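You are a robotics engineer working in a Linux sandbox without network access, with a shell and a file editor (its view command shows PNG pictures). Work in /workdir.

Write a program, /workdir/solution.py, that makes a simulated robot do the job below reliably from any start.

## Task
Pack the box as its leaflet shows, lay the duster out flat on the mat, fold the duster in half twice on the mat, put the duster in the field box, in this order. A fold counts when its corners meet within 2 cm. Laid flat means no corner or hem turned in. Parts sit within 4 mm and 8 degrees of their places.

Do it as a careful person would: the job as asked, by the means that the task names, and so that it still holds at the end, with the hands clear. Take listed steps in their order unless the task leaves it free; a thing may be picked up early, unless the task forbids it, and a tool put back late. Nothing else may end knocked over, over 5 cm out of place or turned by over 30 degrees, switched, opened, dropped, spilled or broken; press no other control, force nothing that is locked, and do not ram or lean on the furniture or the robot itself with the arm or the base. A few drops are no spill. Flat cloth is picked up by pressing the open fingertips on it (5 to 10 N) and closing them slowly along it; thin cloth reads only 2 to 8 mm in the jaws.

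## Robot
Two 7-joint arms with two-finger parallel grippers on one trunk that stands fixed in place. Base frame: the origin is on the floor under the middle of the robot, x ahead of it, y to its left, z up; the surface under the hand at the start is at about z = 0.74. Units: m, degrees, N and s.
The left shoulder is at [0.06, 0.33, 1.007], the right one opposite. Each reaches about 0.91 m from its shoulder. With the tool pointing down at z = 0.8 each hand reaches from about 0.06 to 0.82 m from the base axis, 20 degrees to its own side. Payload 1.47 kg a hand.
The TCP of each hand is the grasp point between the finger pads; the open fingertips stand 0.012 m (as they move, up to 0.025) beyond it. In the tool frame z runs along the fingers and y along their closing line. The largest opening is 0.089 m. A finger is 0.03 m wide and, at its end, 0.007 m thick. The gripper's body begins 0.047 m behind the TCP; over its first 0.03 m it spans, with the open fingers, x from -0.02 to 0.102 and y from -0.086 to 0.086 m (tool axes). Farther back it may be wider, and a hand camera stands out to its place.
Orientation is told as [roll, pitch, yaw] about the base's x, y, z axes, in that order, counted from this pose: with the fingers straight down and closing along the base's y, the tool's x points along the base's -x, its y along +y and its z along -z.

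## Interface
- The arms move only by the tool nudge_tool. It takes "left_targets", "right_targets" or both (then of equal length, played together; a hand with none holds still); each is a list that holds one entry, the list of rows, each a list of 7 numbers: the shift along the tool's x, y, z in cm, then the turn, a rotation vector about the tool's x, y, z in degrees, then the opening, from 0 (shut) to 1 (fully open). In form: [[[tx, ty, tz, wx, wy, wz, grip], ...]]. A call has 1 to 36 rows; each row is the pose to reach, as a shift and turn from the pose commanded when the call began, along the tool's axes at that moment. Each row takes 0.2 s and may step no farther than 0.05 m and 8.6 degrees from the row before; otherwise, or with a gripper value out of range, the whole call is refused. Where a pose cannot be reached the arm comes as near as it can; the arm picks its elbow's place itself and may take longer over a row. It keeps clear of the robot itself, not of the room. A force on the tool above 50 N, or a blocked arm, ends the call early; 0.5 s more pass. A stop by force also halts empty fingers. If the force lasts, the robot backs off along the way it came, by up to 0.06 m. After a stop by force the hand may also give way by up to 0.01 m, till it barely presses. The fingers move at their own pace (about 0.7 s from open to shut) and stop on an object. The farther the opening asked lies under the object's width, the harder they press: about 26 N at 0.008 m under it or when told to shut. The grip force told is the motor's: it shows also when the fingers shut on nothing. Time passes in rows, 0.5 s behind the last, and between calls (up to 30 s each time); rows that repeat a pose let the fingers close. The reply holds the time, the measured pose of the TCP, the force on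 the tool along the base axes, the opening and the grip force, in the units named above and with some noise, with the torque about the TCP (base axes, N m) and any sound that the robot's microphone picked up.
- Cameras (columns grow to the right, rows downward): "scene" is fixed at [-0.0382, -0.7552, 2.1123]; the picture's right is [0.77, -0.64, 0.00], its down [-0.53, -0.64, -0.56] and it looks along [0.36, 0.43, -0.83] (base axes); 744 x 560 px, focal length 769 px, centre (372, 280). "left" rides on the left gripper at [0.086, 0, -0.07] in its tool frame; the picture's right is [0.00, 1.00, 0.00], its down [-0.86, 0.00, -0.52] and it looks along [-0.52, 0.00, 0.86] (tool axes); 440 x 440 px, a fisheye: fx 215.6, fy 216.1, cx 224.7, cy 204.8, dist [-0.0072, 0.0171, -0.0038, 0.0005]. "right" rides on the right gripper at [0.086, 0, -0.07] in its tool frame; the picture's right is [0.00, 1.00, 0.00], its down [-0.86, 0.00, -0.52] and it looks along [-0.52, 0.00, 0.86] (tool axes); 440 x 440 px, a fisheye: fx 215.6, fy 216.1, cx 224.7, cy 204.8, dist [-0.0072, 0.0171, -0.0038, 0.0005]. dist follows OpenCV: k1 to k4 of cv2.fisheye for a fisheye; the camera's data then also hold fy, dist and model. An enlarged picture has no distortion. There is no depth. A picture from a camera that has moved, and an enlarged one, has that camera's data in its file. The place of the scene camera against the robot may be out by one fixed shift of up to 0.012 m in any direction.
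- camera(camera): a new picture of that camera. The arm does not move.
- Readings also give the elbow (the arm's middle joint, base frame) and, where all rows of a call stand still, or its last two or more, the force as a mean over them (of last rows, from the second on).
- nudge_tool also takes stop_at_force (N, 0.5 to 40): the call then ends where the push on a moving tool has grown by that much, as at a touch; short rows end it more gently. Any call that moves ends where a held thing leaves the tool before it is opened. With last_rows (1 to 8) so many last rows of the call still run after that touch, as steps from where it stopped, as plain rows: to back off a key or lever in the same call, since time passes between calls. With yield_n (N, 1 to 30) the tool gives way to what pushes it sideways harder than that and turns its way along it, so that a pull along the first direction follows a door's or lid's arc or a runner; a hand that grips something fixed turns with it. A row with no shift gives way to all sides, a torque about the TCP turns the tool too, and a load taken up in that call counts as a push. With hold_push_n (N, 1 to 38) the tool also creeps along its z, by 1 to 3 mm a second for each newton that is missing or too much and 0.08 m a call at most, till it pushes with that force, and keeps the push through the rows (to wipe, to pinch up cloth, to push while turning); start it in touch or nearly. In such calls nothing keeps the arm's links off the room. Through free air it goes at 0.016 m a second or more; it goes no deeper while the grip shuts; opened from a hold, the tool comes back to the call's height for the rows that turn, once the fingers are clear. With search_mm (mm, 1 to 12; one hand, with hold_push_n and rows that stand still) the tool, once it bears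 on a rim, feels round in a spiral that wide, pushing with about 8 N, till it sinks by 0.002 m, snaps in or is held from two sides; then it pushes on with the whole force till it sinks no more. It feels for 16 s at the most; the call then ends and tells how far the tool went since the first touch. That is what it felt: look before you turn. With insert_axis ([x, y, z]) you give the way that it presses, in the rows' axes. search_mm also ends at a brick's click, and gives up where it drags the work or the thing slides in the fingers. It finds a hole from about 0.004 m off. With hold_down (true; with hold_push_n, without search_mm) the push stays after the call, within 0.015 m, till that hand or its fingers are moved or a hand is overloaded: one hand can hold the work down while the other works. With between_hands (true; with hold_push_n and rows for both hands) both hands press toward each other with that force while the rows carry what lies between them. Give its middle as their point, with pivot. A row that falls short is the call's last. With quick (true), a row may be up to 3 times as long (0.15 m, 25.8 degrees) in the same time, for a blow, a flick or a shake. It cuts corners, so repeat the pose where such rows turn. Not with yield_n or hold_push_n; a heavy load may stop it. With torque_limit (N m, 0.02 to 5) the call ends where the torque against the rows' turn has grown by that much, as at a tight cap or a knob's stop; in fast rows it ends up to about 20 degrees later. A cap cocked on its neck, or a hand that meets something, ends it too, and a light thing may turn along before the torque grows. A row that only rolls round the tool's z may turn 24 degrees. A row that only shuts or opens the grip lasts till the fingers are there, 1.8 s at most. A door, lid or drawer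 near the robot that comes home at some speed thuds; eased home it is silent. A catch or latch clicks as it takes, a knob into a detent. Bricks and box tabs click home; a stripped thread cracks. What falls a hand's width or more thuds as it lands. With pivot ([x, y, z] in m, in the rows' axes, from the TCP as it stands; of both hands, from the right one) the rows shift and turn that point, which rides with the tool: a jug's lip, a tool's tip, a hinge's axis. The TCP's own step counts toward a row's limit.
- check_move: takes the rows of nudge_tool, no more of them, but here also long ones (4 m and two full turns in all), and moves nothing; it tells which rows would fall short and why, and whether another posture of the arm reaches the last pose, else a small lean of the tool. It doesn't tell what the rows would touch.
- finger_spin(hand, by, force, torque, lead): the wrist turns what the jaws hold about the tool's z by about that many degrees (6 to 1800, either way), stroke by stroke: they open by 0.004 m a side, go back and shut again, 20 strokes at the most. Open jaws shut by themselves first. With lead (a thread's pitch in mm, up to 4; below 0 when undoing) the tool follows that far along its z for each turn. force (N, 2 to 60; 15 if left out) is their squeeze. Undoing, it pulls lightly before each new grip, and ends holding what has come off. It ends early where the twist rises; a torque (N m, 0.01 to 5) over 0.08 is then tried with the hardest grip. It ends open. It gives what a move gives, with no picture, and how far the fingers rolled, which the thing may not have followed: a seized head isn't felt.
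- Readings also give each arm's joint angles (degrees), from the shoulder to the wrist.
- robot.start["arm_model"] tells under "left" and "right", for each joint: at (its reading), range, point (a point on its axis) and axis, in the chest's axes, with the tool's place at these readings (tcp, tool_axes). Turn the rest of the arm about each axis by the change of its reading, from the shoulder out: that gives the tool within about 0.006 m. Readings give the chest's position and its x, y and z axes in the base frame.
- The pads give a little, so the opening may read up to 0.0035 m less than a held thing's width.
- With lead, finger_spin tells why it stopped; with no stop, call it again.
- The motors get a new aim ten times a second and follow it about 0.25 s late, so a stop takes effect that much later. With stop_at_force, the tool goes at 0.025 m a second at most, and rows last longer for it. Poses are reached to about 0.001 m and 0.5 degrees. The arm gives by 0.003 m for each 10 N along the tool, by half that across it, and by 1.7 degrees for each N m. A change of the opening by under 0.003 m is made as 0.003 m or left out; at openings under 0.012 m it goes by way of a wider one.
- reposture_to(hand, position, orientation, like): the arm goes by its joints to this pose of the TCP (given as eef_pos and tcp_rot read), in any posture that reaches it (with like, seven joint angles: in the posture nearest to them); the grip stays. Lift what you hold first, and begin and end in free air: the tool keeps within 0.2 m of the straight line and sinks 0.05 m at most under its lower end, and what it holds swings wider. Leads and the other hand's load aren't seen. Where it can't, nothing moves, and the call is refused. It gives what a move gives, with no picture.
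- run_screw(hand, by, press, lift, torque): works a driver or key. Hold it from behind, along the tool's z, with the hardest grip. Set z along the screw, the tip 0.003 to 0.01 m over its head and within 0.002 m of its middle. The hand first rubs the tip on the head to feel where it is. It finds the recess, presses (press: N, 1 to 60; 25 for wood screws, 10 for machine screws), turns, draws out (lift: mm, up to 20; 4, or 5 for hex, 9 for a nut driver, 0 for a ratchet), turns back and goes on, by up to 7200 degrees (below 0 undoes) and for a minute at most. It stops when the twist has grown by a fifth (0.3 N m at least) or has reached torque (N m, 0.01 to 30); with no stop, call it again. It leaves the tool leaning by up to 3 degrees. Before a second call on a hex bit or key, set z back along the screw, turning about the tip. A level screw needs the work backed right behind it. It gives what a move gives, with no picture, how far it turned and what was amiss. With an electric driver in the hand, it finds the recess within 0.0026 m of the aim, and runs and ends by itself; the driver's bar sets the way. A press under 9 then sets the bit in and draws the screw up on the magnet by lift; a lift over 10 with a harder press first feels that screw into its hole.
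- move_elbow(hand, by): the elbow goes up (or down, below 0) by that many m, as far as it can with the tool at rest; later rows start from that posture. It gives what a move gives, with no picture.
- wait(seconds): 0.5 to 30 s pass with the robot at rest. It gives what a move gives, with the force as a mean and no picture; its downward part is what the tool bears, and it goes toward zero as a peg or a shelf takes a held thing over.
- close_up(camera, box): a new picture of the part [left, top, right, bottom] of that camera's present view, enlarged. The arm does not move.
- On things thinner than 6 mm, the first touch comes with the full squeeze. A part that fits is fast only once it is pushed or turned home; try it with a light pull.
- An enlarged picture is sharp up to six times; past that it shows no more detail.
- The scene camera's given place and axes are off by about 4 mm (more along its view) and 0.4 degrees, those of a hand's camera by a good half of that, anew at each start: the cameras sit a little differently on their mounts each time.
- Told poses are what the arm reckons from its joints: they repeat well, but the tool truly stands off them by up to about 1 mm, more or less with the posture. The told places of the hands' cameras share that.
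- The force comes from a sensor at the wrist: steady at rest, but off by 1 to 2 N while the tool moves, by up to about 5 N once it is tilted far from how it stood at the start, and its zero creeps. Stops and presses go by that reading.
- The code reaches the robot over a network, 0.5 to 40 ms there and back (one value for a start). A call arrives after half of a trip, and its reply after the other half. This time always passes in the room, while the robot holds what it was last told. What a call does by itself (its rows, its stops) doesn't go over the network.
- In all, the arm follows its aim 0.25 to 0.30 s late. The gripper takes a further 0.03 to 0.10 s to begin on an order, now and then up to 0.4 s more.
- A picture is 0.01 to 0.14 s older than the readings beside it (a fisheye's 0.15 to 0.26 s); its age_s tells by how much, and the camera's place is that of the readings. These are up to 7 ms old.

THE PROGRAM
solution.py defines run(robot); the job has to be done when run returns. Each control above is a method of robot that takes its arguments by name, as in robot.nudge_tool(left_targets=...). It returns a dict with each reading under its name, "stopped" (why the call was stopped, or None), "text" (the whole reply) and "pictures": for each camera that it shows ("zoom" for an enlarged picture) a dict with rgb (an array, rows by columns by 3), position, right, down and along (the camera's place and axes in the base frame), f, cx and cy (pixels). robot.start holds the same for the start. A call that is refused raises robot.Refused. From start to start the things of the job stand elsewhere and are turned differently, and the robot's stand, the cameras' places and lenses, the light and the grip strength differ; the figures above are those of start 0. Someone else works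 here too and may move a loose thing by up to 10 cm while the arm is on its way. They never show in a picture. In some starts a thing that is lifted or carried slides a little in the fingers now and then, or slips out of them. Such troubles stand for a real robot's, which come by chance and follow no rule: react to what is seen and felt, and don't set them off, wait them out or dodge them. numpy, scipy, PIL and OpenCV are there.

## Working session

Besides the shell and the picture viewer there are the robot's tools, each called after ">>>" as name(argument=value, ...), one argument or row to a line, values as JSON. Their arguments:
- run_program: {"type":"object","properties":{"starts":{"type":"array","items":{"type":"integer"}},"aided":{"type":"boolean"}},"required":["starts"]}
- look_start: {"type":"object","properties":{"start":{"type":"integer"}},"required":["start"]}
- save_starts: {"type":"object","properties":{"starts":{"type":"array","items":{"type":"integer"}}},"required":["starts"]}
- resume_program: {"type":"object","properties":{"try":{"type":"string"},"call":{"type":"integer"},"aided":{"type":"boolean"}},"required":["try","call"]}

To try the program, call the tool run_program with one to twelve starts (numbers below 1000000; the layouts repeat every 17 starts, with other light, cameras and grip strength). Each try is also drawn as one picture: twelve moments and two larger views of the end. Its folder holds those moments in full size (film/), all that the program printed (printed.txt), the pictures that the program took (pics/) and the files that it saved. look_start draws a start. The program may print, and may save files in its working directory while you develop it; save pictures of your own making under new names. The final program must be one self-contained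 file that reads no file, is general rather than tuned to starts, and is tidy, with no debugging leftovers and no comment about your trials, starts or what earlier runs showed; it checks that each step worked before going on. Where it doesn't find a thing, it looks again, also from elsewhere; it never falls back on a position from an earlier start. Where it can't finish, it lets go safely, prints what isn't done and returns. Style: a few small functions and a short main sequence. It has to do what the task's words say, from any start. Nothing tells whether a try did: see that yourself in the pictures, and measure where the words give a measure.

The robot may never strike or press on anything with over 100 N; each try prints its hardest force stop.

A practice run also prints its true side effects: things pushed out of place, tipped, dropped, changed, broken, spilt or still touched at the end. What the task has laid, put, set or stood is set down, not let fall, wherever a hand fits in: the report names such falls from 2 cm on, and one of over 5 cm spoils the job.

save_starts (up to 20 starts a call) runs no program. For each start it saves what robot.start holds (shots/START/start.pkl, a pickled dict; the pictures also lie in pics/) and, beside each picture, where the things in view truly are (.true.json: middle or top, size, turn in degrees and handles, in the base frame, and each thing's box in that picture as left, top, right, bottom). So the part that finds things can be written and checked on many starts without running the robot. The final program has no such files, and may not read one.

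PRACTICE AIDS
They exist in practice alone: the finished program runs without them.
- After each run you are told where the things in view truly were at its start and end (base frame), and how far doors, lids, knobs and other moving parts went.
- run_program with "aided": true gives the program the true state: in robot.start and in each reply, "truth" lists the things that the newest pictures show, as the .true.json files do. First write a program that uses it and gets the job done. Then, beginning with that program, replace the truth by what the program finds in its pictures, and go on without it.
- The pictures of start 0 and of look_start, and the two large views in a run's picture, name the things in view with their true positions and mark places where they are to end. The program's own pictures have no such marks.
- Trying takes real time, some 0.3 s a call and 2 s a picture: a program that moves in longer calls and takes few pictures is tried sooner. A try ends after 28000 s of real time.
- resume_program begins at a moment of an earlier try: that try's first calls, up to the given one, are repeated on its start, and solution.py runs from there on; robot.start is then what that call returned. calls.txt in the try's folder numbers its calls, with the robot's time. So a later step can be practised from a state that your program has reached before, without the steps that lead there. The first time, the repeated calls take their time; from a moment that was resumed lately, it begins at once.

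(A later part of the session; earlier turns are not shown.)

```bash
cd /workdir; wc dev/cloth.py; sed -n 1,290p dev/cloth.py
```

```text
  453  3356 26112 dev/cloth.py


# ---------------------------------------------------------------- handling the duster

ONE_LAYER, TWO_LAYERS = 0.0017, 0.0021


class Nip:
    """A pinch that shuts on a point, along a heading. If it pushes, the finger ahead stands still and the other does the way."""

    def __init__(self, point, heading, yaw, opening=0.5, push=False, leans=(0, 0)):
        self.point, self.heading, self.opening, self.push, self.leans = point, heading, opening, push, leans
        self.yaw = yaw + wrap(heading + 90 - yaw, 180)

    def at(self, shut):
        lean = np.interp(shut, np.linspace(0, 1, len(self.leans)), self.leans)
        opening = self.opening * (1 - shut)
        back = self.push * opening * FULL_OPEN / 2 + (LOW - TABLE) * np.radians(lean)
        return pose([*(self.point - back * unit(self.heading)), LOW + 0.003 - retreat(opening)], self.yaw, lean * unit(self.heading), opening)


def tip_nip(tip, heading, yaw, depth=0.037, opening=0.5, leans=(0, 0)):
    """Pushes a tip of the cloth up against the finger that stands `depth` behind it."""
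    return Nip(tip + depth * unit(heading), heading, yaw, opening, True, leans)


def aim(point, yaw, lean=(0, 0), grip=0.0, finger=0):
    """The pose that puts the middle of the fingertips, or the pad of one finger (-1 or 1), at a point."""
    return pose(np.asarray(point) - orient(yaw, lean) @ [0, finger * grip * FULL_OPEN / 2, LOW - TABLE - retreat(grip)], yaw, lean, grip)


def shifted(q, heading, by, up=0.0):
    return q + [*(by * unit(heading)), up, 0, 0, 0, 0]


def opening_from(q, heading, stages):
    """Poses that open the hand while one fingertip stays and the other goes along the heading."""
    return [shifted(q, heading, t * FULL_OPEN / 2, -retreat(t)) + [0, 0, 0, 0, 0, 0, t] for t in stages]


class Strip:
    """The folded duster as seen from two opposite sides, in whose mean the camera's errors cancel."""

    def __init__(self, views, size):
        a, b = (view.fit(size, free=True) for view in views)
        self.along = wrap(a.angle + wrap(b.angle - a.angle, 180) / 2, 180)
        self.rect = Rect(*(a.centre + b.centre) / 2, self.along, *(a.size + b.size) / 2)
        self.rims = [(view.rim - rect.centre) @ self.rect.axes.T for view, rect in zip(views, (a, b))]
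        self.stray = min(abs(rect.outside(view.rim)).max() for view, rect in zip(views, (a, b)))

    def middle(self, side, beyond):
        """The point this far beyond the middle of the right (0) or the left (1) long side."""
        rim, sign, half = np.vstack(self.rims), 2 * side - 1, self.rect.size / 2
        ends = [rim[(end * rim[:, 0] > 0.8 * half[0]) & (abs(rim[:, 1]) < half[1] - 0.02)] for end in (-1, 1)]
        u = np.mean([np.polyval(np.polyfit(end[:, 1], end[:, 0], 1), sign * half[1]) for end in ends])
        v = np.median(rim[(abs(rim[:, 0] - u) < 0.03) & (sign * rim[:, 1] > 0), 1])
        return self.rect.centre + [u, v + sign * beyond] @ self.rect.axes


class Duster:
    def __init__(self, arms, mat):
        self.arms, self.mat = arms, np.asarray(mat)
        self.y = max(0.03, mat[1] - 0.025)
        self.plan = Plan(self.mat + [0.03, 0], (0.33, 0.36), TABLE + 0.004)
        self.allowed = self.plan.points[..., 1] > mat[1] - 0.312

    # ---- looking

    def parked(self, hand):
        return pose([0.55, self.mat[1] + 0.32, 1.02] if hand == 'left' else [0.42, self.mat[1] - 0.38, 1.02], 180, grip=1)

    def viewpoint(self, hand, centre, height, yaw=None):
        yaw = 180 + 90 * SIDE[hand] if yaw is None else yaw
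        return reaching(hand, [*(centre - 0.04 * unit(yaw)), height], yaw, 1)

    def look(self, hand, centre, half):
        return Outline(self.arms.zoom(hand, square(centre, half)), self.plan, self.allowed)

    def survey(self, centre=None, half=(0.29, 0.31), height=1.12, yaw=None):
        centre = self.mat + [0.02, 0] if centre is None else centre
        self.arms.move({'left': [self.viewpoint('left', centre, height, yaw)], 'right': [self.parked('right')]}, quick=True)
        return self.look('left', centre, half)

    def measure(self, centre, size):
        """The duster's rectangle, as the mean of two opposite views in which the camera's errors cancel, and how far its outline strays."""
        half = [np.hypot(*size) / 2 + 0.02] * 2
        turns = (90, 270) if self.arms.now('left')[3] < 180 else (270, 90)
        views = [self.survey(centre, half, 0.9 + size[0] / 2, yaw) for yaw in turns]
        strip = Strip(views, size)
        show('measure', draw(views[1], rect=strip.rect)[100:600, 100:640])  # debug
        note('MEASURE', strip.rect.centre, strip.rect.size, round(strip.along, 1), 'stray', round(strip.stray, 4))  # debug
        return strip

    def hang_length(self, holder):
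        arms = self.arms
        top = arms.pos(holder) + (LOW - TABLE) * arms.axes(holder)[:, 2]
        pic = arms.picture(OTHER[holder])
        across = unit(bearing(top - pic['position']) + 90)
        u, z = np.meshgrid(np.arange(-0.13, 0.13, 0.002), np.arange(top[2], TABLE - 0.06, -0.002))
        points = np.dstack([top[0] + u * across[0], top[1] + u * across[1], z])
        mask = largest(sample(pic, points, yellowness(pic['rgb'])) > 0.13)
        return max(0.22, top[2] - z[mask].min(initial=top[2]))

    # ---- pinching, carrying and letting go

    def in_reach(self, hand, q):
        """Whether the hand can work in this pose, clear of its own shoulder and of what stands round the mat."""
        body = hull(q) - self.mat
        by_the_parts = body[:, 0].min() < 0.04 and body[:, 0].max() > -0.05
        # Close to its shoulder an arm swings its elbow out, the left one toward the wall beside the mat.
        closest = max(0.21, 0.275 - 0.5 * self.mat[1]) if hand == 'left' else 0.21
        return (q[0] > 0.215 and abs(q[1] - self.mat[1]) < 0.29 and body[:, 0].max() < 0.285
                and not (by_the_parts and body[:, 1].min() < -0.325)
                and dist(q[:2], SHOULDER[hand][:2]) > closest and wrist_span(hand, [*q[:2], 0.86]) < 0.645)

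    def carry(self, ways, holders, **options):
        arrived = self.arms.move(ways, **options)
        if any(self.arms.width(h) < 0.0008 for h in holders):
            raise Trouble('the duster slipped')
        if not arrived and 'stop_at_force' not in options:
            raise Trouble('a hand was stopped on its way')

    def lift_off(self, hands):
        self.arms.move({h: [self.arms.now(h) + 0.09 * UP] for h in hands})

    def touch(self, poses, force):
        if not all(self.in_reach(h, q) for h, q in poses.items()):
            raise Trouble('the place is out of reach')
        self.carry({h: [q + 0.09 * UP] for h, q in poses.items()}, (), quick=True)
        self.carry({h: [q + 0.02 * UP, q] for h, q in poses.items()}, ())
        self.arms.send({h: [q] * 4 for h, q in poses.items()}, hold_push_n=force)

    def rub(self, nips, stages, force):
        """Works the fingers along the cloth under a light press."""
        sunk = {h: self.arms.pos(h)[2] - nip.at(round(stages[0]))[2] for h, nip in nips.items()}
        self.arms.send({h: [nip.at(t) + [*(0.0006 * (i % 2) * (not nip.push) * unit(nip.yaw)), sunk[h], 0, 0, 0, 0] for i, t in enumerate(stages)]
                        for h, nip in nips.items()}, hold_push_n=force)

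    def pinch(self, nips, force=6):
        """Pinches the cloth; tells which hands came up empty."""
        self.touch({h: nip.at(0) for h, nip in nips.items()}, force)
        self.rub(nips, np.r_[np.linspace(0.1, 1, 10), 1], force)
        note('widths', {h: self.arms.width(h) for h in nips})  # debug
        return [h for h in nips if self.arms.width(h) < ONE_LAYER]

    def unpinch(self, nips):
        """Lets go by the reverse of the pinch, which draws the pleat flat again."""
        self.arms.send({h: [nip.at(1)] * 4 for h, nip in nips.items()}, hold_push_n=5)
        self.rub(nips, np.linspace(0.85, 0, 8), 5)
        self.lift_off(nips)

    def take(self, hands, find):
        """Pinches the tips that find(hand) names as (point, inward heading, yaw), trying deeper after a miss."""
        for depth, opening, force in ((0.037, 0.5, 6), (0.042, 0.55, 10), (0.055, 0.5, 8)):
            hands = self.pinch({h: tip_nip(*find(h), depth, opening) for h in hands}, force)
            if not hands:
                return
            self.arms.move({h: [self.arms.now(h) + 0.03 * UP] for h in hands})
        raise Trouble('the pinch does not take')

    def release(self, hands, gap=0.17):
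        arms = self.arms
        arms.move({h: [arms.but(h, grip=arms.width(h) / FULL_OPEN + gap)] for h in hands})
        arms.move({h: [arms.now(h) + 0.09 * UP] for h in hands}, step=0.03)

    def plough(self, outward, hover):
        """Lets go of corners: opens outward under a light press, then strokes the pleat out just above the cloth."""
        arms = self.arms
        arms.send({h: [arms.now(h) - 0.004 * UP] * 4 for h in outward}, hold_push_n=3)
        arms.send({h: [arms.now(h) + [*(unit(b) * t * FULL_OPEN / 2), -retreat(t), 0, 0, 0, t] for t in (0.1, 0.17, 0.25, 0.32, 0.4, 0.4)]
                   for h, b in outward.items()}, hold_push_n=3)
        strokes = {h: arms.now(h) + hover * UP for h in outward}
        for h, q in strokes.items():
            ends = (q + [*(d * unit(outward[h])), 0, 0, 0, 0, 0] for d in (0.055, 0.045, 0.035, 0.025, 0.015))
            strokes[h] = [q, next((end for end in ends if self.in_reach(h, end)), q)]
        arms.move(strokes, step=0.007)
        self.lift_off(outward)

    def let_go(self):
        """Sets down whatever the hands still hold."""
        arms = self.arms
        full = [h for h in HANDS if arms.grip[h] < 0.05 and arms.width(h) > 0.0008]
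        for h in set(HANDS) - set(full):
            arms.move({h: [arms.but(h, [*arms.pos(h)[:2], max(arms.pos(h)[2], 0.95)], grip=0.5), self.parked(h)]})
        if full:
            arms.move({h: [arms.but(h, [0.45, self.y + 0.11 * SIDE[h], LOW + 0.02], lean=(0, 0))] for h in full})
            self.release(full)

    def pair(self, legs, width, yaws):
        """Ways for both hands, `width` apart, through legs of (middle, height, bearing of their line)."""
        return {h: [reaching(h, [*(middle + SIDE[h] * width / 2 * unit(line)), LOW + height], yaws[h]) for middle, height, line in legs]
                for h in HANDS}

    def hoist(self, middle, height, line, yaws):
        """Lifts the cloth as it lies between the hands, and carries it to hang at this place; returns their distance."""
        left, right = (self.arms.now(h) for h in HANDS)
        width, was = dist(left[:2], right[:2]) + 0.003, line + wrap(bearing(left - right) - line)
        first = np.clip((left + right)[:2] / 2, [0.33, self.y - 0.1], [0.58, self.y + 0.1])
        ways = {h: [] for h in HANDS}
        for t in np.linspace(0, 1, 2 + int(abs(line - was) / 12)):
            turned = {h: q[3] + (yaws[h] - q[3]) * t for h, q in zip(HANDS, (left, right))}
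            for h, way in self.pair([(first + (middle - first) * t, height, was + (line - was) * t)], width, turned).items():
                ways[h] += way
        self.carry(ways, HANDS, step=0.035)
        return width

    def stretch(self, middle, height, span, yaws):
        """Hangs the cloth from both hands and pulls it taut from about this span; returns the true span."""
        place = [(middle, height, 90)]
        self.carry(self.pair(place, span - 0.03, yaws), HANDS, step=0.04)
        self.carry(self.pair(place, span + 0.07, yaws), HANDS, step=0.003, stop_at_force=2.0)
        note('stretched', round(span, 3), round(dist(self.arms.pos('left'), self.arms.pos('right')), 3))  # debug
        return dist(self.arms.pos('left')[:2], self.arms.pos('right')[:2]) - 0.006

    def lay(self, start, end, hang, width, yaws, line=90):
        """Lowers the hanging cloth while drawing it out on the mat."""
        way = unit(bearing(end - start))
        self.carry(self.pair([(start, hang + 0.005, line), (start + 0.06 * way, hang - 0.025, line),
                              (end - 0.035 * way, 0.02, line), (end, 0.005, line)], width, yaws), HANDS, step=0.025)

    def runway(self, hang):
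        """The near and the far end of the hands' way when they lay out cloth that hangs this long."""
        return np.array([np.interp(hang, (0.29, 0.38), (0.31, 0.245)), self.y]), np.array([0.65, self.y])

    # ---- laying out flat

    def grab(self, outline, middle):
        """Takes the duster with one hand, by a tip or in its middle."""
        spots = [(p + 0.025 * unit(heading), angle * 0.001 - dist(p, outline.centre) + 5 * max(0, p[0] - 0.64))
                 for p, heading, angle in outline.tips(widest=170)] + [(outline.centre, -1 if middle else 1)]
        choices = [(cost + 0.2 * wrist_span(h, [*p, 0.87]), h, Nip(p, 0, 180 + 20 * SIDE[h], 0.6)) for p, cost in spots for h in HANDS]
        choices = [c for c in choices if self.in_reach(c[1], c[2].at(0))]
        if not choices:
            raise Trouble('the duster lies out of reach')
        _, hand, nip = min(choices, key=lambda c: c[0])
        show('heap', draw(outline, [nip.point]))  # debug
        self.arms.move({OTHER[hand]: [self.parked(OTHER[hand])]}, quick=True)
        if self.pinch({hand: nip}, 8):
            raise Trouble('the pinch does not take')
        return hand

    def trail(self, holder):
        """Hangs the duster from one hand, draws its lowest tip out on the mat and takes that with the other hand."""
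        arms, picker, s = self.arms, OTHER[holder], SIDE[holder]
        top = np.array([0.46, self.mat[1] - 0.06 * s, 1.29])
        watch = pose([0.45, self.mat[1] - 0.36 * s, 1.04], 180 - 90 * s, (0, 28 * s), 1)
        self.carry({holder: [reaching(holder, (arms.pos(holder) + top) / 2, arms.now(holder)[3]), reaching(holder, top, 180)],
                    picker: [watch]}, [holder])
        length = self.hang_length(holder)
        note('hang', length)  # debug
        a = [0.46, top[1], min(top[2], LOW + length + 0.03)]
        b = [0.46, self.mat[1] + 0.25 * s, max(LOW + length - 0.15, 0.8)]
        view = self.viewpoint(picker, np.array([0.46, self.mat[1] - 0.14 * s]), 1.04)
        self.carry({holder: [reaching(holder, p, 180) for p in (a, b)], picker: [watch, view]}, [holder], step=0.035)

        def find(_):
            arms.move({picker: [view]}, quick=True)
            o = self.look(picker, [0.46, self.mat[1] + 0.02 * s], (0.17, 0.19))
            end = o.rim[np.argmax(np.linalg.norm(o.rim - b[:2], axis=1) * (s * (o.rim[:, 1] - b[1]) < 0))]
            tip = next((t for t in o.tips() if dist(t[0], end) < 0.02), (end, bearing(b[:2] - end)))
            show('trail', draw(o, [tip[0]]))  # debug
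            return tip[0], tip[1], 180
        self.take([picker], find)
        return length

    def third_corner(self):
        """With the cloth laid out double along its diagonal, a corner next to the one that the left hand holds."""
        held = self.arms.pos('left')[:2]
        self.arms.move({'right': [self.viewpoint('right', np.array([0.45, self.y - 0.07]), 1.12)]}, quick=True)
        o = self.look('right', [0.45, self.y], (0.22, 0.27))
        tips = [t for t in o.tips() if t[0][0] > held[0] + 0.1 and 0.24 < dist(t[0], held) < 0.43]
        show('W', draw(o, [t[0] for t in tips]))  # debug
        if not tips:
            raise Trouble('no third corner shows')
        tip = min(tips, key=lambda t: abs(dist(t[0], held) - 0.375) + 0.0005 * abs(t[2] - 90))
        return tip[0], tip[1], 270

    def unfurl(self, holder):
        """Finds two opposite corners by hanging, then a third, and draws the duster out by the side between them."""
        arms = self.arms
        for enough in (0.475, 0.475, 0.45, 0.43, 0):
            length = self.trail(holder)
            if length > enough:
                break
            self.carry({holder: [arms.but(holder, [*arms.pos(holder)[:2], LOW + 0.03], lean=(0, 0))]}, HANDS)
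            self.release([holder])
            holder = OTHER[holder]
        yaws, (near, far) = dict.fromkeys(HANDS, 180), self.runway(0.29)
        self.lay(far, near, 0.24, self.stretch(far, 0.27, length - 0.06, yaws), yaws)
        self.release(['right'], 0.45)
```

```bash
cd /workdir; sed -n '291,$p' dev/cloth.py
```

```text
        self.take(['right'], lambda _: self.third_corner())
        span = dist(arms.pos('left')[:2], arms.pos('right')[:2])
        hang, yaws = 0.29 if span > 0.3 else 0.38, {'left': 225, 'right': 315}
        width = self.stretch(far, hang + 0.025, span, yaws)
        # Turning the other face down once lets a half that rides on top fall open.
        self.carry(self.pair([(near, 0.07, 90), (near + [0.03, 0], hang + 0.04, 90), (far, hang + 0.025, 90)], width, yaws), HANDS, step=0.04)
        self.lay(far, self.runway(hang)[0], hang, width, yaws)
        self.plough({h: 135 * SIDE[h] for h in HANDS}, 0.002)

    def holds(self, outline, flip):
        """Ways to take the duster by a side, as (flaw, {hand: (tip, heading, yaw)}, the hands' turns, hanging length, way of laying)."""
        for flaw, p, q, length in outline.sides():
            facing = wrap(bearing(q - p) - 90)
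            near = abs(facing) > 125
            skew = wrap(facing - 180 * near)
            tips, turns = {}, {}
            for h, tip in zip(HANDS, (p, q) if near else (q, p)):
                heading = skew - SIDE[h] * (45 if near else 135)
                turns[h] = flip * SIDE[h] * (90 if near else -90) - skew
                ends = [[x, self.y + SIDE[h] * length / 2] for x in (0.27, 0.65)]
                yaws = [y for y in heading + 90 + 180 * np.arange(-2, 4) if self.in_reach(h, tip_nip(tip, heading, y).at(0))]
                strains = {y: max(wrist_turn(h, tip, y), *(wrist_turn(h, e, y + turns[h]) for e in ends)) for y in yaws}
                if strains and min(strains.values()) < 155:
                    tips[h] = (tip, heading, min(strains, key=strains.get))
            if len(tips) == 2 and abs(skew) < 110:
                yield flaw, tips, turns, 0.29 if length > 0.35 else 0.38, -1 if near != flip else 1

    def redraw(self, tips, turns, hang, way):
        """Hangs the duster by the two corners of a side and draws it out again."""
        self.take(HANDS, tips.get)
        yaws = {h: self.arms.now(h)[3] + turns[h] for h in HANDS}
        start, end = self.runway(hang)[::way]
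        self.lay(start, end, hang, self.hoist(start, hang + 0.03, 90, yaws), yaws)
        self.plough({h: SIDE[h] * (90 - 45 * way) for h in HANDS}, 0.002)

    def iron(self, outline, rect):
        """Sets the shut fingers behind untidy corners, two at a time, and sweeps one finger out over each."""
        arms = self.arms
        for inward in ((135, 45) if rect.centre[0] > 0.46 else (45, 135)):
            poses, sweeps, worst = {}, {}, 0
            for h in HANDS:
                u = unit(wrap(rect.angle, 90) - SIDE[h] * inward)
                corner = min(rect.corners(), key=lambda c: c @ u)
                gap = dist(corner, outline.nearest(corner))
                depth, worst = np.clip(2 * gap + 0.03, 0.075, 0.14), max(worst, gap)
                for yaw in (180 + 20 * SIDE[h], 180 + 110 * SIDE[h], 180 - 70 * SIDE[h]):
                    end = Nip(corner + 0.03 * u, bearing(u), yaw).at(1)
                    if h not in poses and self.in_reach(h, end) and wrist_turn(h, end, end[3]) < 155:
                        poses[h], sweeps[h] = Nip(corner + depth * u, bearing(u), yaw).at(1), u * (0.03 - depth)
            if poses and (worst > 0.006 or outline.area < 0.985 * DUSTER.prod()):
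                self.touch(poses, 4)
                arms.send({h: [arms.now(h) + [*(sweeps[h] * t), -retreat(t), 0, 0, 0, t] for t in np.r_[np.linspace(0.15, 1, 13), 1]]
                           for h in poses}, hold_push_n=4)
                self.lift_off(poses)

    def lay_flat(self, last=None):
        """Works on the duster until it shows its whole outline; returns its rectangle."""
        redraws = 0
        for attempt in range(14):
            try:
                outline = self.survey()
                share = outline.area / DUSTER.prod()
                rect = outline.fit(DUSTER, free=share > 0.96)
                gap, stray = outline.corner_gaps(rect).max(), abs(rect.outside(outline.rim)).max()
                report(self, outline, rect, str(last))  # debug
                if last != 'misplaced' and share > 0.975 and stray < 0.01 and gap < (0.011 if last == 'ironed' else 0.008):
                    return rect
                if self.arms.state['time_s'] > CAP: break  # debug
                was, last = last, 'failed'
                hold = min(self.holds(outline, redraws % 3 == 2), key=lambda c: c[0], default=None)
                if share > 0.93 and was not in ('ironed', 'misplaced'):
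                    self.iron(outline, rect)
                    last = 'ironed'
                elif hold and share > 0.6 and was != 'failed':
                    redraws += 1
                    note('HOLD', round(hold[0], 3), hold[2:])  # debug
                    show('hold', draw(outline, [t[0] for t in hold[1].values()])[40:640, 60:660])  # debug
                    self.redraw(*hold[1:])
                    last = 'redrawn'
                else:
                    self.unfurl(self.grab(outline, attempt % 2))
                    last = 'unfurled'
            except Trouble as trouble:
                note('TROUBLE', trouble)  # debug
                self.let_go()
        raise Trouble('the duster does not lie flat')

    # ---- folding

    def check_fold(self, centre, size):
        strip = self.measure(centre, size)
        meet(self.arms, 'fold', strip.rect)  # debug
        if False and (strip.stray > 0.018 or (abs(strip.rect.size - size) > 0.016).any()):
            raise Trouble('the edges of the fold do not meet')
        return strip

    def first_fold(self, rect):
        """Lifts the duster by both ends of its long middle line and lays the hanging halves down together."""
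        for force in (6, 10, 14):
            rect = self.measure(rect.centre, DUSTER).rect
            line = 55 + wrap(rect.angle - 55, 180)
            ends = {h: rect.centre + SIDE[h] * (rect.size[0] / 2 - 0.014) * unit(line) for h in HANDS}
            nips = {h: Nip(ends[h], line + 90, line + 180) for h in HANDS}
            if not self.in_reach('left', nips['left'].at(0)):
                nips['left'] = Nip(ends['left'], line + 90, line)
            if not self.pinch(nips, force):
                break
            self.unpinch(nips)
        else:
            raise Trouble('the pinch does not take')
        centre, way = np.array([0.457, max(0.02, self.mat[1] - 0.1)]), unit(102)
        yaws, start = {h: nip.yaw - line + 12 for h, nip in nips.items()}, centre - 0.145 * way
        self.lay(start, centre + 0.06 * way, 0.135, self.hoist(start, 0.16, 12, yaws), yaws, 12)
        self.release(HANDS)
        return self.check_fold(centre, DUSTER * [1.01, 0.51])

    def pinch_strip(self, strip, hover):
        """Pinches the middle of the crease and, pushing the upper layer's edge aside, that of the lower layer at the open side."""
        arms = self.arms
        nips = {'left': Nip(strip.middle(1, -0.012), strip.along, strip.along + 270), 'right': Nip(strip.middle(0, -0.001), strip.along, strip.along + 90)}
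        left, right = (nips[h].at(0) for h in HANDS)
        beside = shifted(right, strip.along - 90, 0.025)
        self.carry({'left': [left + 0.09 * UP], 'right': [beside + 0.09 * UP]}, (), quick=True)
        self.carry({'left': [left + 0.02 * UP], 'right': [beside + 0.02 * UP, beside]}, ())
        arms.send({'right': [beside] * 5}, hold_push_n=2.5)
        rise = (arms.pos('right')[2] - beside[2] + hover) * UP
        note('TOUCH', arms.pos('right')[2], arms.force('right'))  # debug
        arms.send({'right': [beside + 0.008 * UP]})
        arms.move({'right': [beside + rise, right + rise]}, step=0.005)
        side(arms, 'in', ['right'])  # debug
        arms.move({'left': [left]})
        arms.send({'left': [left] * 4, 'right': [arms.now('right')] * 4}, hold_push_n=7)
        self.rub(nips, np.r_[np.linspace(0.1, 1, 10), 1], 7)
        side(arms, 'pinched')  # debug
        return nips

    def second_fold(self, strip):
        """Lifts the strip by its middle and lays the hanging halves down together."""
        nips = self.pinch_strip(strip, 0.003)
        spots = {'left': nips['left'].point, 'right': nips['right'].point - 0.011 * unit(strip.along + 90)}
        way = lambda legs: {h: [pose([*(spots[h] + u * unit(strip.along)), LOW + z], nips[h].yaw) for u, z in legs] for h in HANDS}
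        self.carry(way([(0, 0.09), (0, 0.2), (0.12, 0.2)]), HANDS, step=0.028)
        side(self.arms, 'hang', box=(90, 60, 360, 330))  # debug
        self.carry(way([(0.12, 0.185), (0.045, 0.14), (-0.015, 0.09), (-0.105, 0.025), (-0.14, 0.008)]), HANDS, step=0.025)
        side(self.arms, 'down', box=(90, 60, 360, 330))  # debug
        self.release(HANDS)
        return self.check_fold(strip.rect.centre - 0.04 * unit(strip.along), DUSTER * 0.51)

    def stow(self, strip, bay):
        arms, rect = self.arms, strip.rect
        along = wrap(rect.angle, 180)
        arms.move({'left': [self.parked('left')]}, quick=True)
        p = rect.centre - (rect.size[0] / 2 - 0.006) * unit(along)
        if self.pinch({'right': Nip(p + 0.024 * unit(along), along, 90, 0.55, True)}, 8):
            raise Trouble('the pinch does not take')
        c = rect.centre + 0.03 * unit(along)
        way = [pose([*(c + dist(c, arms.pos('right')[:2]) * unit(180 + a)), 0.82], 90 + a) for a in np.linspace(along, 98, 7)]
        over = lambda y, z, lean=10: pose([bay[0], bay[1] + y, z], 188, (lean, 0))
        self.carry({'right': way + [over(0.2, 0.84, 0), over(0.12, 0.85), over(0, 0.85)]}, ['right'], step=0.025)
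        self.carry({'right': [over(-0.06, 0.83), over(-0.088, 0.779)]}, ['right'], step=0.015)
        self.release(['right'])
        arms.move({'right': [self.viewpoint('right', np.array(bay), 1.0, 90)]}, quick=True)
        show('end', arms.zoom('right', square(bay, (0.14, 0.16)))['rgb'])  # debug
```

```bash
cd /workdir; for f in runs/029_start*/log.txt; do echo "== $(echo $f | cut -d/ -f2)"; grep -E '^(REPORT|TROUBLE|hang|STAGE|HOLD)' $f | sed 's/REPORT //' | cut -c1-130 | awk '{ if ($1=="hang") printf "h%.2f ", $2; else print }'; done
```

```text
== 029_start0
None 4 s share 0.202 off 113 gaps [15, 221, 117, 327] true [58, 243, 150, 339] 0.17 0.81
h0.34 h0.45 h0.46 TROUBLE the duster slipped
failed 84 s share 0.227 off 153 gaps [21, 45, 294, 293] true [102, 36, 294, 283] 0.23 0.797
h0.39 h0.50 unfurled 193 s share 0.915 off 46 gaps [35, 5, 32, 10] true [37, -4, 45, -3] 0.91 0.765
HOLD 0.046 ({'left': -5.164573264422728, 'right': -5.164573264422728}, 0.38, 1)
redrawn 221 s share 0.97 off 16 gaps [21, 7, 1, 17] true [18, 15, 1, 13] 0.95 0.753
ironed 242 s share 0.973 off 16 gaps [15, 9, 1, 15] true [10, 11, -1, 16] 0.95 0.757
HOLD 0.035 ({'left': -6.463420065607238, 'right': -6.463420065607238}, 0.38, -1)
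redrawn 270 s share 0.999 off 12 gaps [9, 11, 9, 17] true [6, 0, -1, 24] 0.98 0.755
== 029_start10
None 4 s share 0.187 off 116 gaps [342, 277, 116, 3] true [342, 329, 124, 77] 0.2 0.8
h0.35 h0.44 h0.41 h0.44 unfurled 138 s share 0.816 off 70 gaps [79, 24, 34, 12] true [91, 23, 22, 10] 0.83 0.773
HOLD 0.031 ({'left': -5.8979639387395935, 'right': -5.8979639387395935}, 0.38, 1)
redrawn 164 s share 0.952 off 31 gaps [40, 9, 5, 9] true [53, 6, -3, 1] 0.96 0.758
ironed 182 s share 0.981 off 17 gaps [23, 0, 2, 1] true [28, -1, 2, 0] 0.99 0.755
HOLD 0.007 ({'left': 5.779483242938113, 'right': 5.779483242938113}, 0.38, -1)
TROUBLE the duster slipped
failed 212 s share 0.661 off 123 gaps [7, 30, 173, 81] true [0, 51, 213, 78] 0.67 0.782
h0.43 h0.48 unfurled 317 s share 0.869 off 54 gaps [10, 3, 58, 43] true [0, -1, 89, 44] 0.87 0.765
== 029_start11
None 4 s share 0.179 off 126 gaps [325, 166, 214, 5] true [342, 163, 220, -4] 0.19 0.805
h0.38 h0.57 unfurled 105 s share 0.876 off 64 gaps [65, 0, 28, 5] true [78, 0, 31, 7] 0.86 0.762
HOLD 0.048 ({'left': 2.0928645404571284, 'right': 2.0928645404571284}, 0.29, -1)
redrawn 131 s share 0.96 off 24 gaps [9, 1, 30, 19] true [9, 0, 34, 13] 0.93 0.766
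ironed 155 s share 0.952 off 22 gaps [18, 3, 19, 18] true [17, 0, 16, 16] 0.93 0.766
HOLD 0.027 ({'left': -2.5345937487081756, 'right': -2.5345937487081756}, 0.29, 1)
redrawn 182 s share 1.011 off 12 gaps [17, 9, 15, 15] true [15, 9, 11, 14] 0.98 0.76
ironed 205 s share 1.033 off 4 gaps [4, 0, 1, 4] true [0, 0, -4, 1] 1.0 0.756
STAGE fold 242 s [0.424 0.157] d [10, 17] top 0.756 open 0.51
STAGE fold 270 s [0.217 0.158] d [6, 19, 25, 32, 33, 34] top 0.769 open 0.26
STAGE stowed 293 s d [6, 15, 16, 25, 32, 34] top 0.775 open 0.25
== 029_start13
None 4 s share 0.193 off 155 gaps [222, 255, 2, 203] true [233, 240, 24, 240] 0.2 0.8
h0.36 h0.44 h0.52 unfurled 119 s share 0.953 off 26 gaps [28, 4, 0, 2] true [25, -1, -2, 0] 0.94 0.758
ironed 140 s share 1.01 off 3 gaps [3, 3, 2, 1] true [-1, 7, -4, -1] 0.99 0.757
STAGE fold 179 s [0.415 0.159] d [9, 27] top 0.756 open 0.52
STAGE fold 207 s [0.207 0.164] d [8, 27, 27, 28, 34, 35] top 0.762 open 0.26
STAGE stowed 229 s d [9, 25, 28, 41, 43, 48] top 0.771 open 0.26
== 029_start14
None 4 s share 0.197 off 133 gaps [276, 329, 11, 73] true [322, 377, 7, 66] 0.21 0.82
h0.36 h0.55 unfurled 116 s share 0.816 off 61 gaps [75, 12, 52, 1] true [100, 4, 37, -1] 0.83 0.775
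HOLD 0.012 ({'left': 89.18389196148864, 'right': 89.18389196148864}, 0.38, 1)
redrawn 146 s share 0.983 off 12 gaps [1, 17, 8, 1] true [3, 19, -4, -4] 0.97 0.761
ironed 168 s share 0.991 off 6 gaps [0, 3, 4, 0] true [4, -6, -2, 3] 0.99 0.751
== 029_start15
None 4 s share 0.16 off 115 gaps [350, 72, 312, 12] true [384, 52, 331, 9] 0.18 0.815
h0.35 h0.42 h0.51 unfurled 128 s share 0.988 off 9 gaps [13, 2, 7, 0] true [13, 3, 7, -3] 0.97 0.765
ironed 150 s share 1.013 off 5 gaps [5, 1, 2, 0] true [5, 4, -2, -3] 0.99 0.756
STAGE fold 192 s [0.42  0.156] d [7, 21] top 0.757 open 0.51
STAGE fold 218 s [0.218 0.158] d [10, 17, 21, 22, 27, 34] top 0.769 open 0.27
STAGE stowed 241 s d [15, 19, 23, 36, 42, 55] top 0.786 open 0.24
== 029_start16
None 4 s share 0.18 off 140 gaps [310, 312, 22, 63] true [335, 373, 15, 60] 0.18 0.822
h0.32 h0.43 h0.46 unfurled 124 s share 0.789 off 82 gaps [61, 9, 72, 48] true [70, 6, 104, 46] 0.78 0.771
HOLD 0.02 ({'left': 84.27767158672131, 'right': 84.27767158672131}, 0.38, 1)
redrawn 154 s share 0.986 off 16 gaps [2, 22, 15, 5] true [-1, 14, 10, 1] 0.95 0.752
ironed 175 s share 1.01 off 10 gaps [1, 15, 5, 1] true [-5, 7, -2, 5] 0.99 0.749
HOLD 0.018 ({'left': 0.6321840813498625, 'right': 0.6321840813498625}, 0.38, -1)
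redrawn 205 s share 1.013 off 13 gaps [0, 13, 19, 4] true [-1, 12, 8, 3] 0.99 0.752
ironed 226 s share 1.015 off 12 gaps [3, 13, 17, 5] true [-1, 4, 11, 0] 0.99 0.752
HOLD 0.044 ({'left': -86.12372452584623, 'right': 93.87627547415377}, 0.38, -1)
redrawn 257 s share 0.962 off 21 gaps [16, 1, 7, 18] true [15, -3, 24, 28] 0.93 0.762
TROUBLE a hand was stopped on its way
failed 272 s share 0.739 off 108 gaps [17, 12, 81, 123] true [14, -2, 64, 76] 0.79 0.761
== 029_start2
None 4 s share 0.193 off 127 gaps [307, 326, 18, 40] true [337, 401, 28, 29] 0.2 0.819
h0.35 h0.41 h0.46 unfurled 122 s share 0.813 off 67 gaps [83, 11, 28, 11] true [84, 3, 47, 1] 0.8 0.77
HOLD 0.046 ({'left': -11.407619751881327, 'right': -11.407619751881327}, 0.29, 1)
redrawn 147 s share 0.955 off 29 gaps [35, 5, 4, 12] true [35, 4, -1, 0] 0.93 0.758
ironed 169 s share 1.025 off 7 gaps [5, 1, 2, 10] true [6, -2, -2, 0] 0.99 0.753
STAGE fold 206 s [0.421 0.157] d [9, 20] top 0.755 open 0.51
== 029_start5
None 4 s share 0.175 off 121 gaps [337, 313, 80, 1] true [372, 398, 107, 20] 0.17 0.827
h0.53 unfurled 83 s share 0.344 off 136 gaps [271, 79, 54, 7] true [291, 84, 49, 23] 0.36 0.768
h0.23 h0.43 h0.43 h0.37 h0.46 unfurled 243 s share 0.839 off 71 gaps [79, 13, 31, 4] true [77, 5, 32, -1] 0.84 0.775
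HOLD 0.033 ({'left': -11.185478875378607, 'right': -11.185478875378607}, 0.29, 1)
redrawn 268 s share 0.982 off 11 gaps [10, 15, 6, 5] true [-1, 20, 4, -4] 0.97 0.757
== 029_start6
None 4 s share 0.183 off 121 gaps [150, 300, 19, 217] true [159, 299, 34, 246] 0.18 0.808
h0.35 h0.50 unfurled 108 s share 0.912 off 47 gaps [38, 2, 35, 1] true [34, -3, 35, 1] 0.9 0.765
HOLD 0.013 ({'left': -4.122958677127315, 'right': -4.122958677127315}, 0.29, 1)
redrawn 132 s share 0.971 off 9 gaps [13, 9, 10, 4] true [10, 1, 9, 0] 0.98 0.759
ironed 154 s share 1.015 off 5 gaps [4, 2, 1, 1] true [-5, -2, 0, -1] 1.0 0.757
STAGE fold 201 s [0.417 0.156] d [5, 7] top 0.751 open 0.51
STAGE fold 229 s [0.198 0.158] d [5, 11, 13, 17, 22, 24] top 0.777 open 0.25
STAGE stowed 253 s d [5, 16, 55, 60, 72, 76] top 0.785 open 0.24
== 029_start8
None 4 s share 0.172 off 129 gaps [169, 332, 2, 212] true [173, 327, 0, 217] 0.17 0.835
h0.35 h0.43 h0.49 unfurled 128 s share 0.8 off 78 gaps [97, 15, 30, 3] true [94, 1, 54, -1] 0.79 0.766
HOLD 0.024 ({'left': 87.08596006426484, 'right': 87.08596006426484}, 0.38, 1)
redrawn 159 s share 0.973 off 18 gaps [25, 24, 8, 5] true [17, 14, 5, -5] 0.96 0.759
ironed 182 s share 1.013 off 5 gaps [4, 7, 2, 2] true [-1, 2, -4, 1] 1.0 0.756
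== 029_start9
None 4 s share 0.201 off 123 gaps [1, 135, 210, 322] true [8, 143, 203, 324] 0.22 0.803
h0.43 h0.49 unfurled 107 s share 0.426 off 155 gaps [278, 44, 36, 8] true [308, 47, 25, 2] 0.44 0.77
h0.36 h0.44 h0.46 unfurled 226 s share 0.827 off 77 gaps [87, 12, 36, 4] true [88, 11, 32, 2] 0.82 0.777
HOLD 0.036 ({'left': 89.33800112936574, 'right': 89.33800112936574}, 0.38, 1)
redrawn 257 s share 1.004 off 5 gaps [4, 7, 4, 6] true [-5, 2, -2, -1] 0.99 0.75
```

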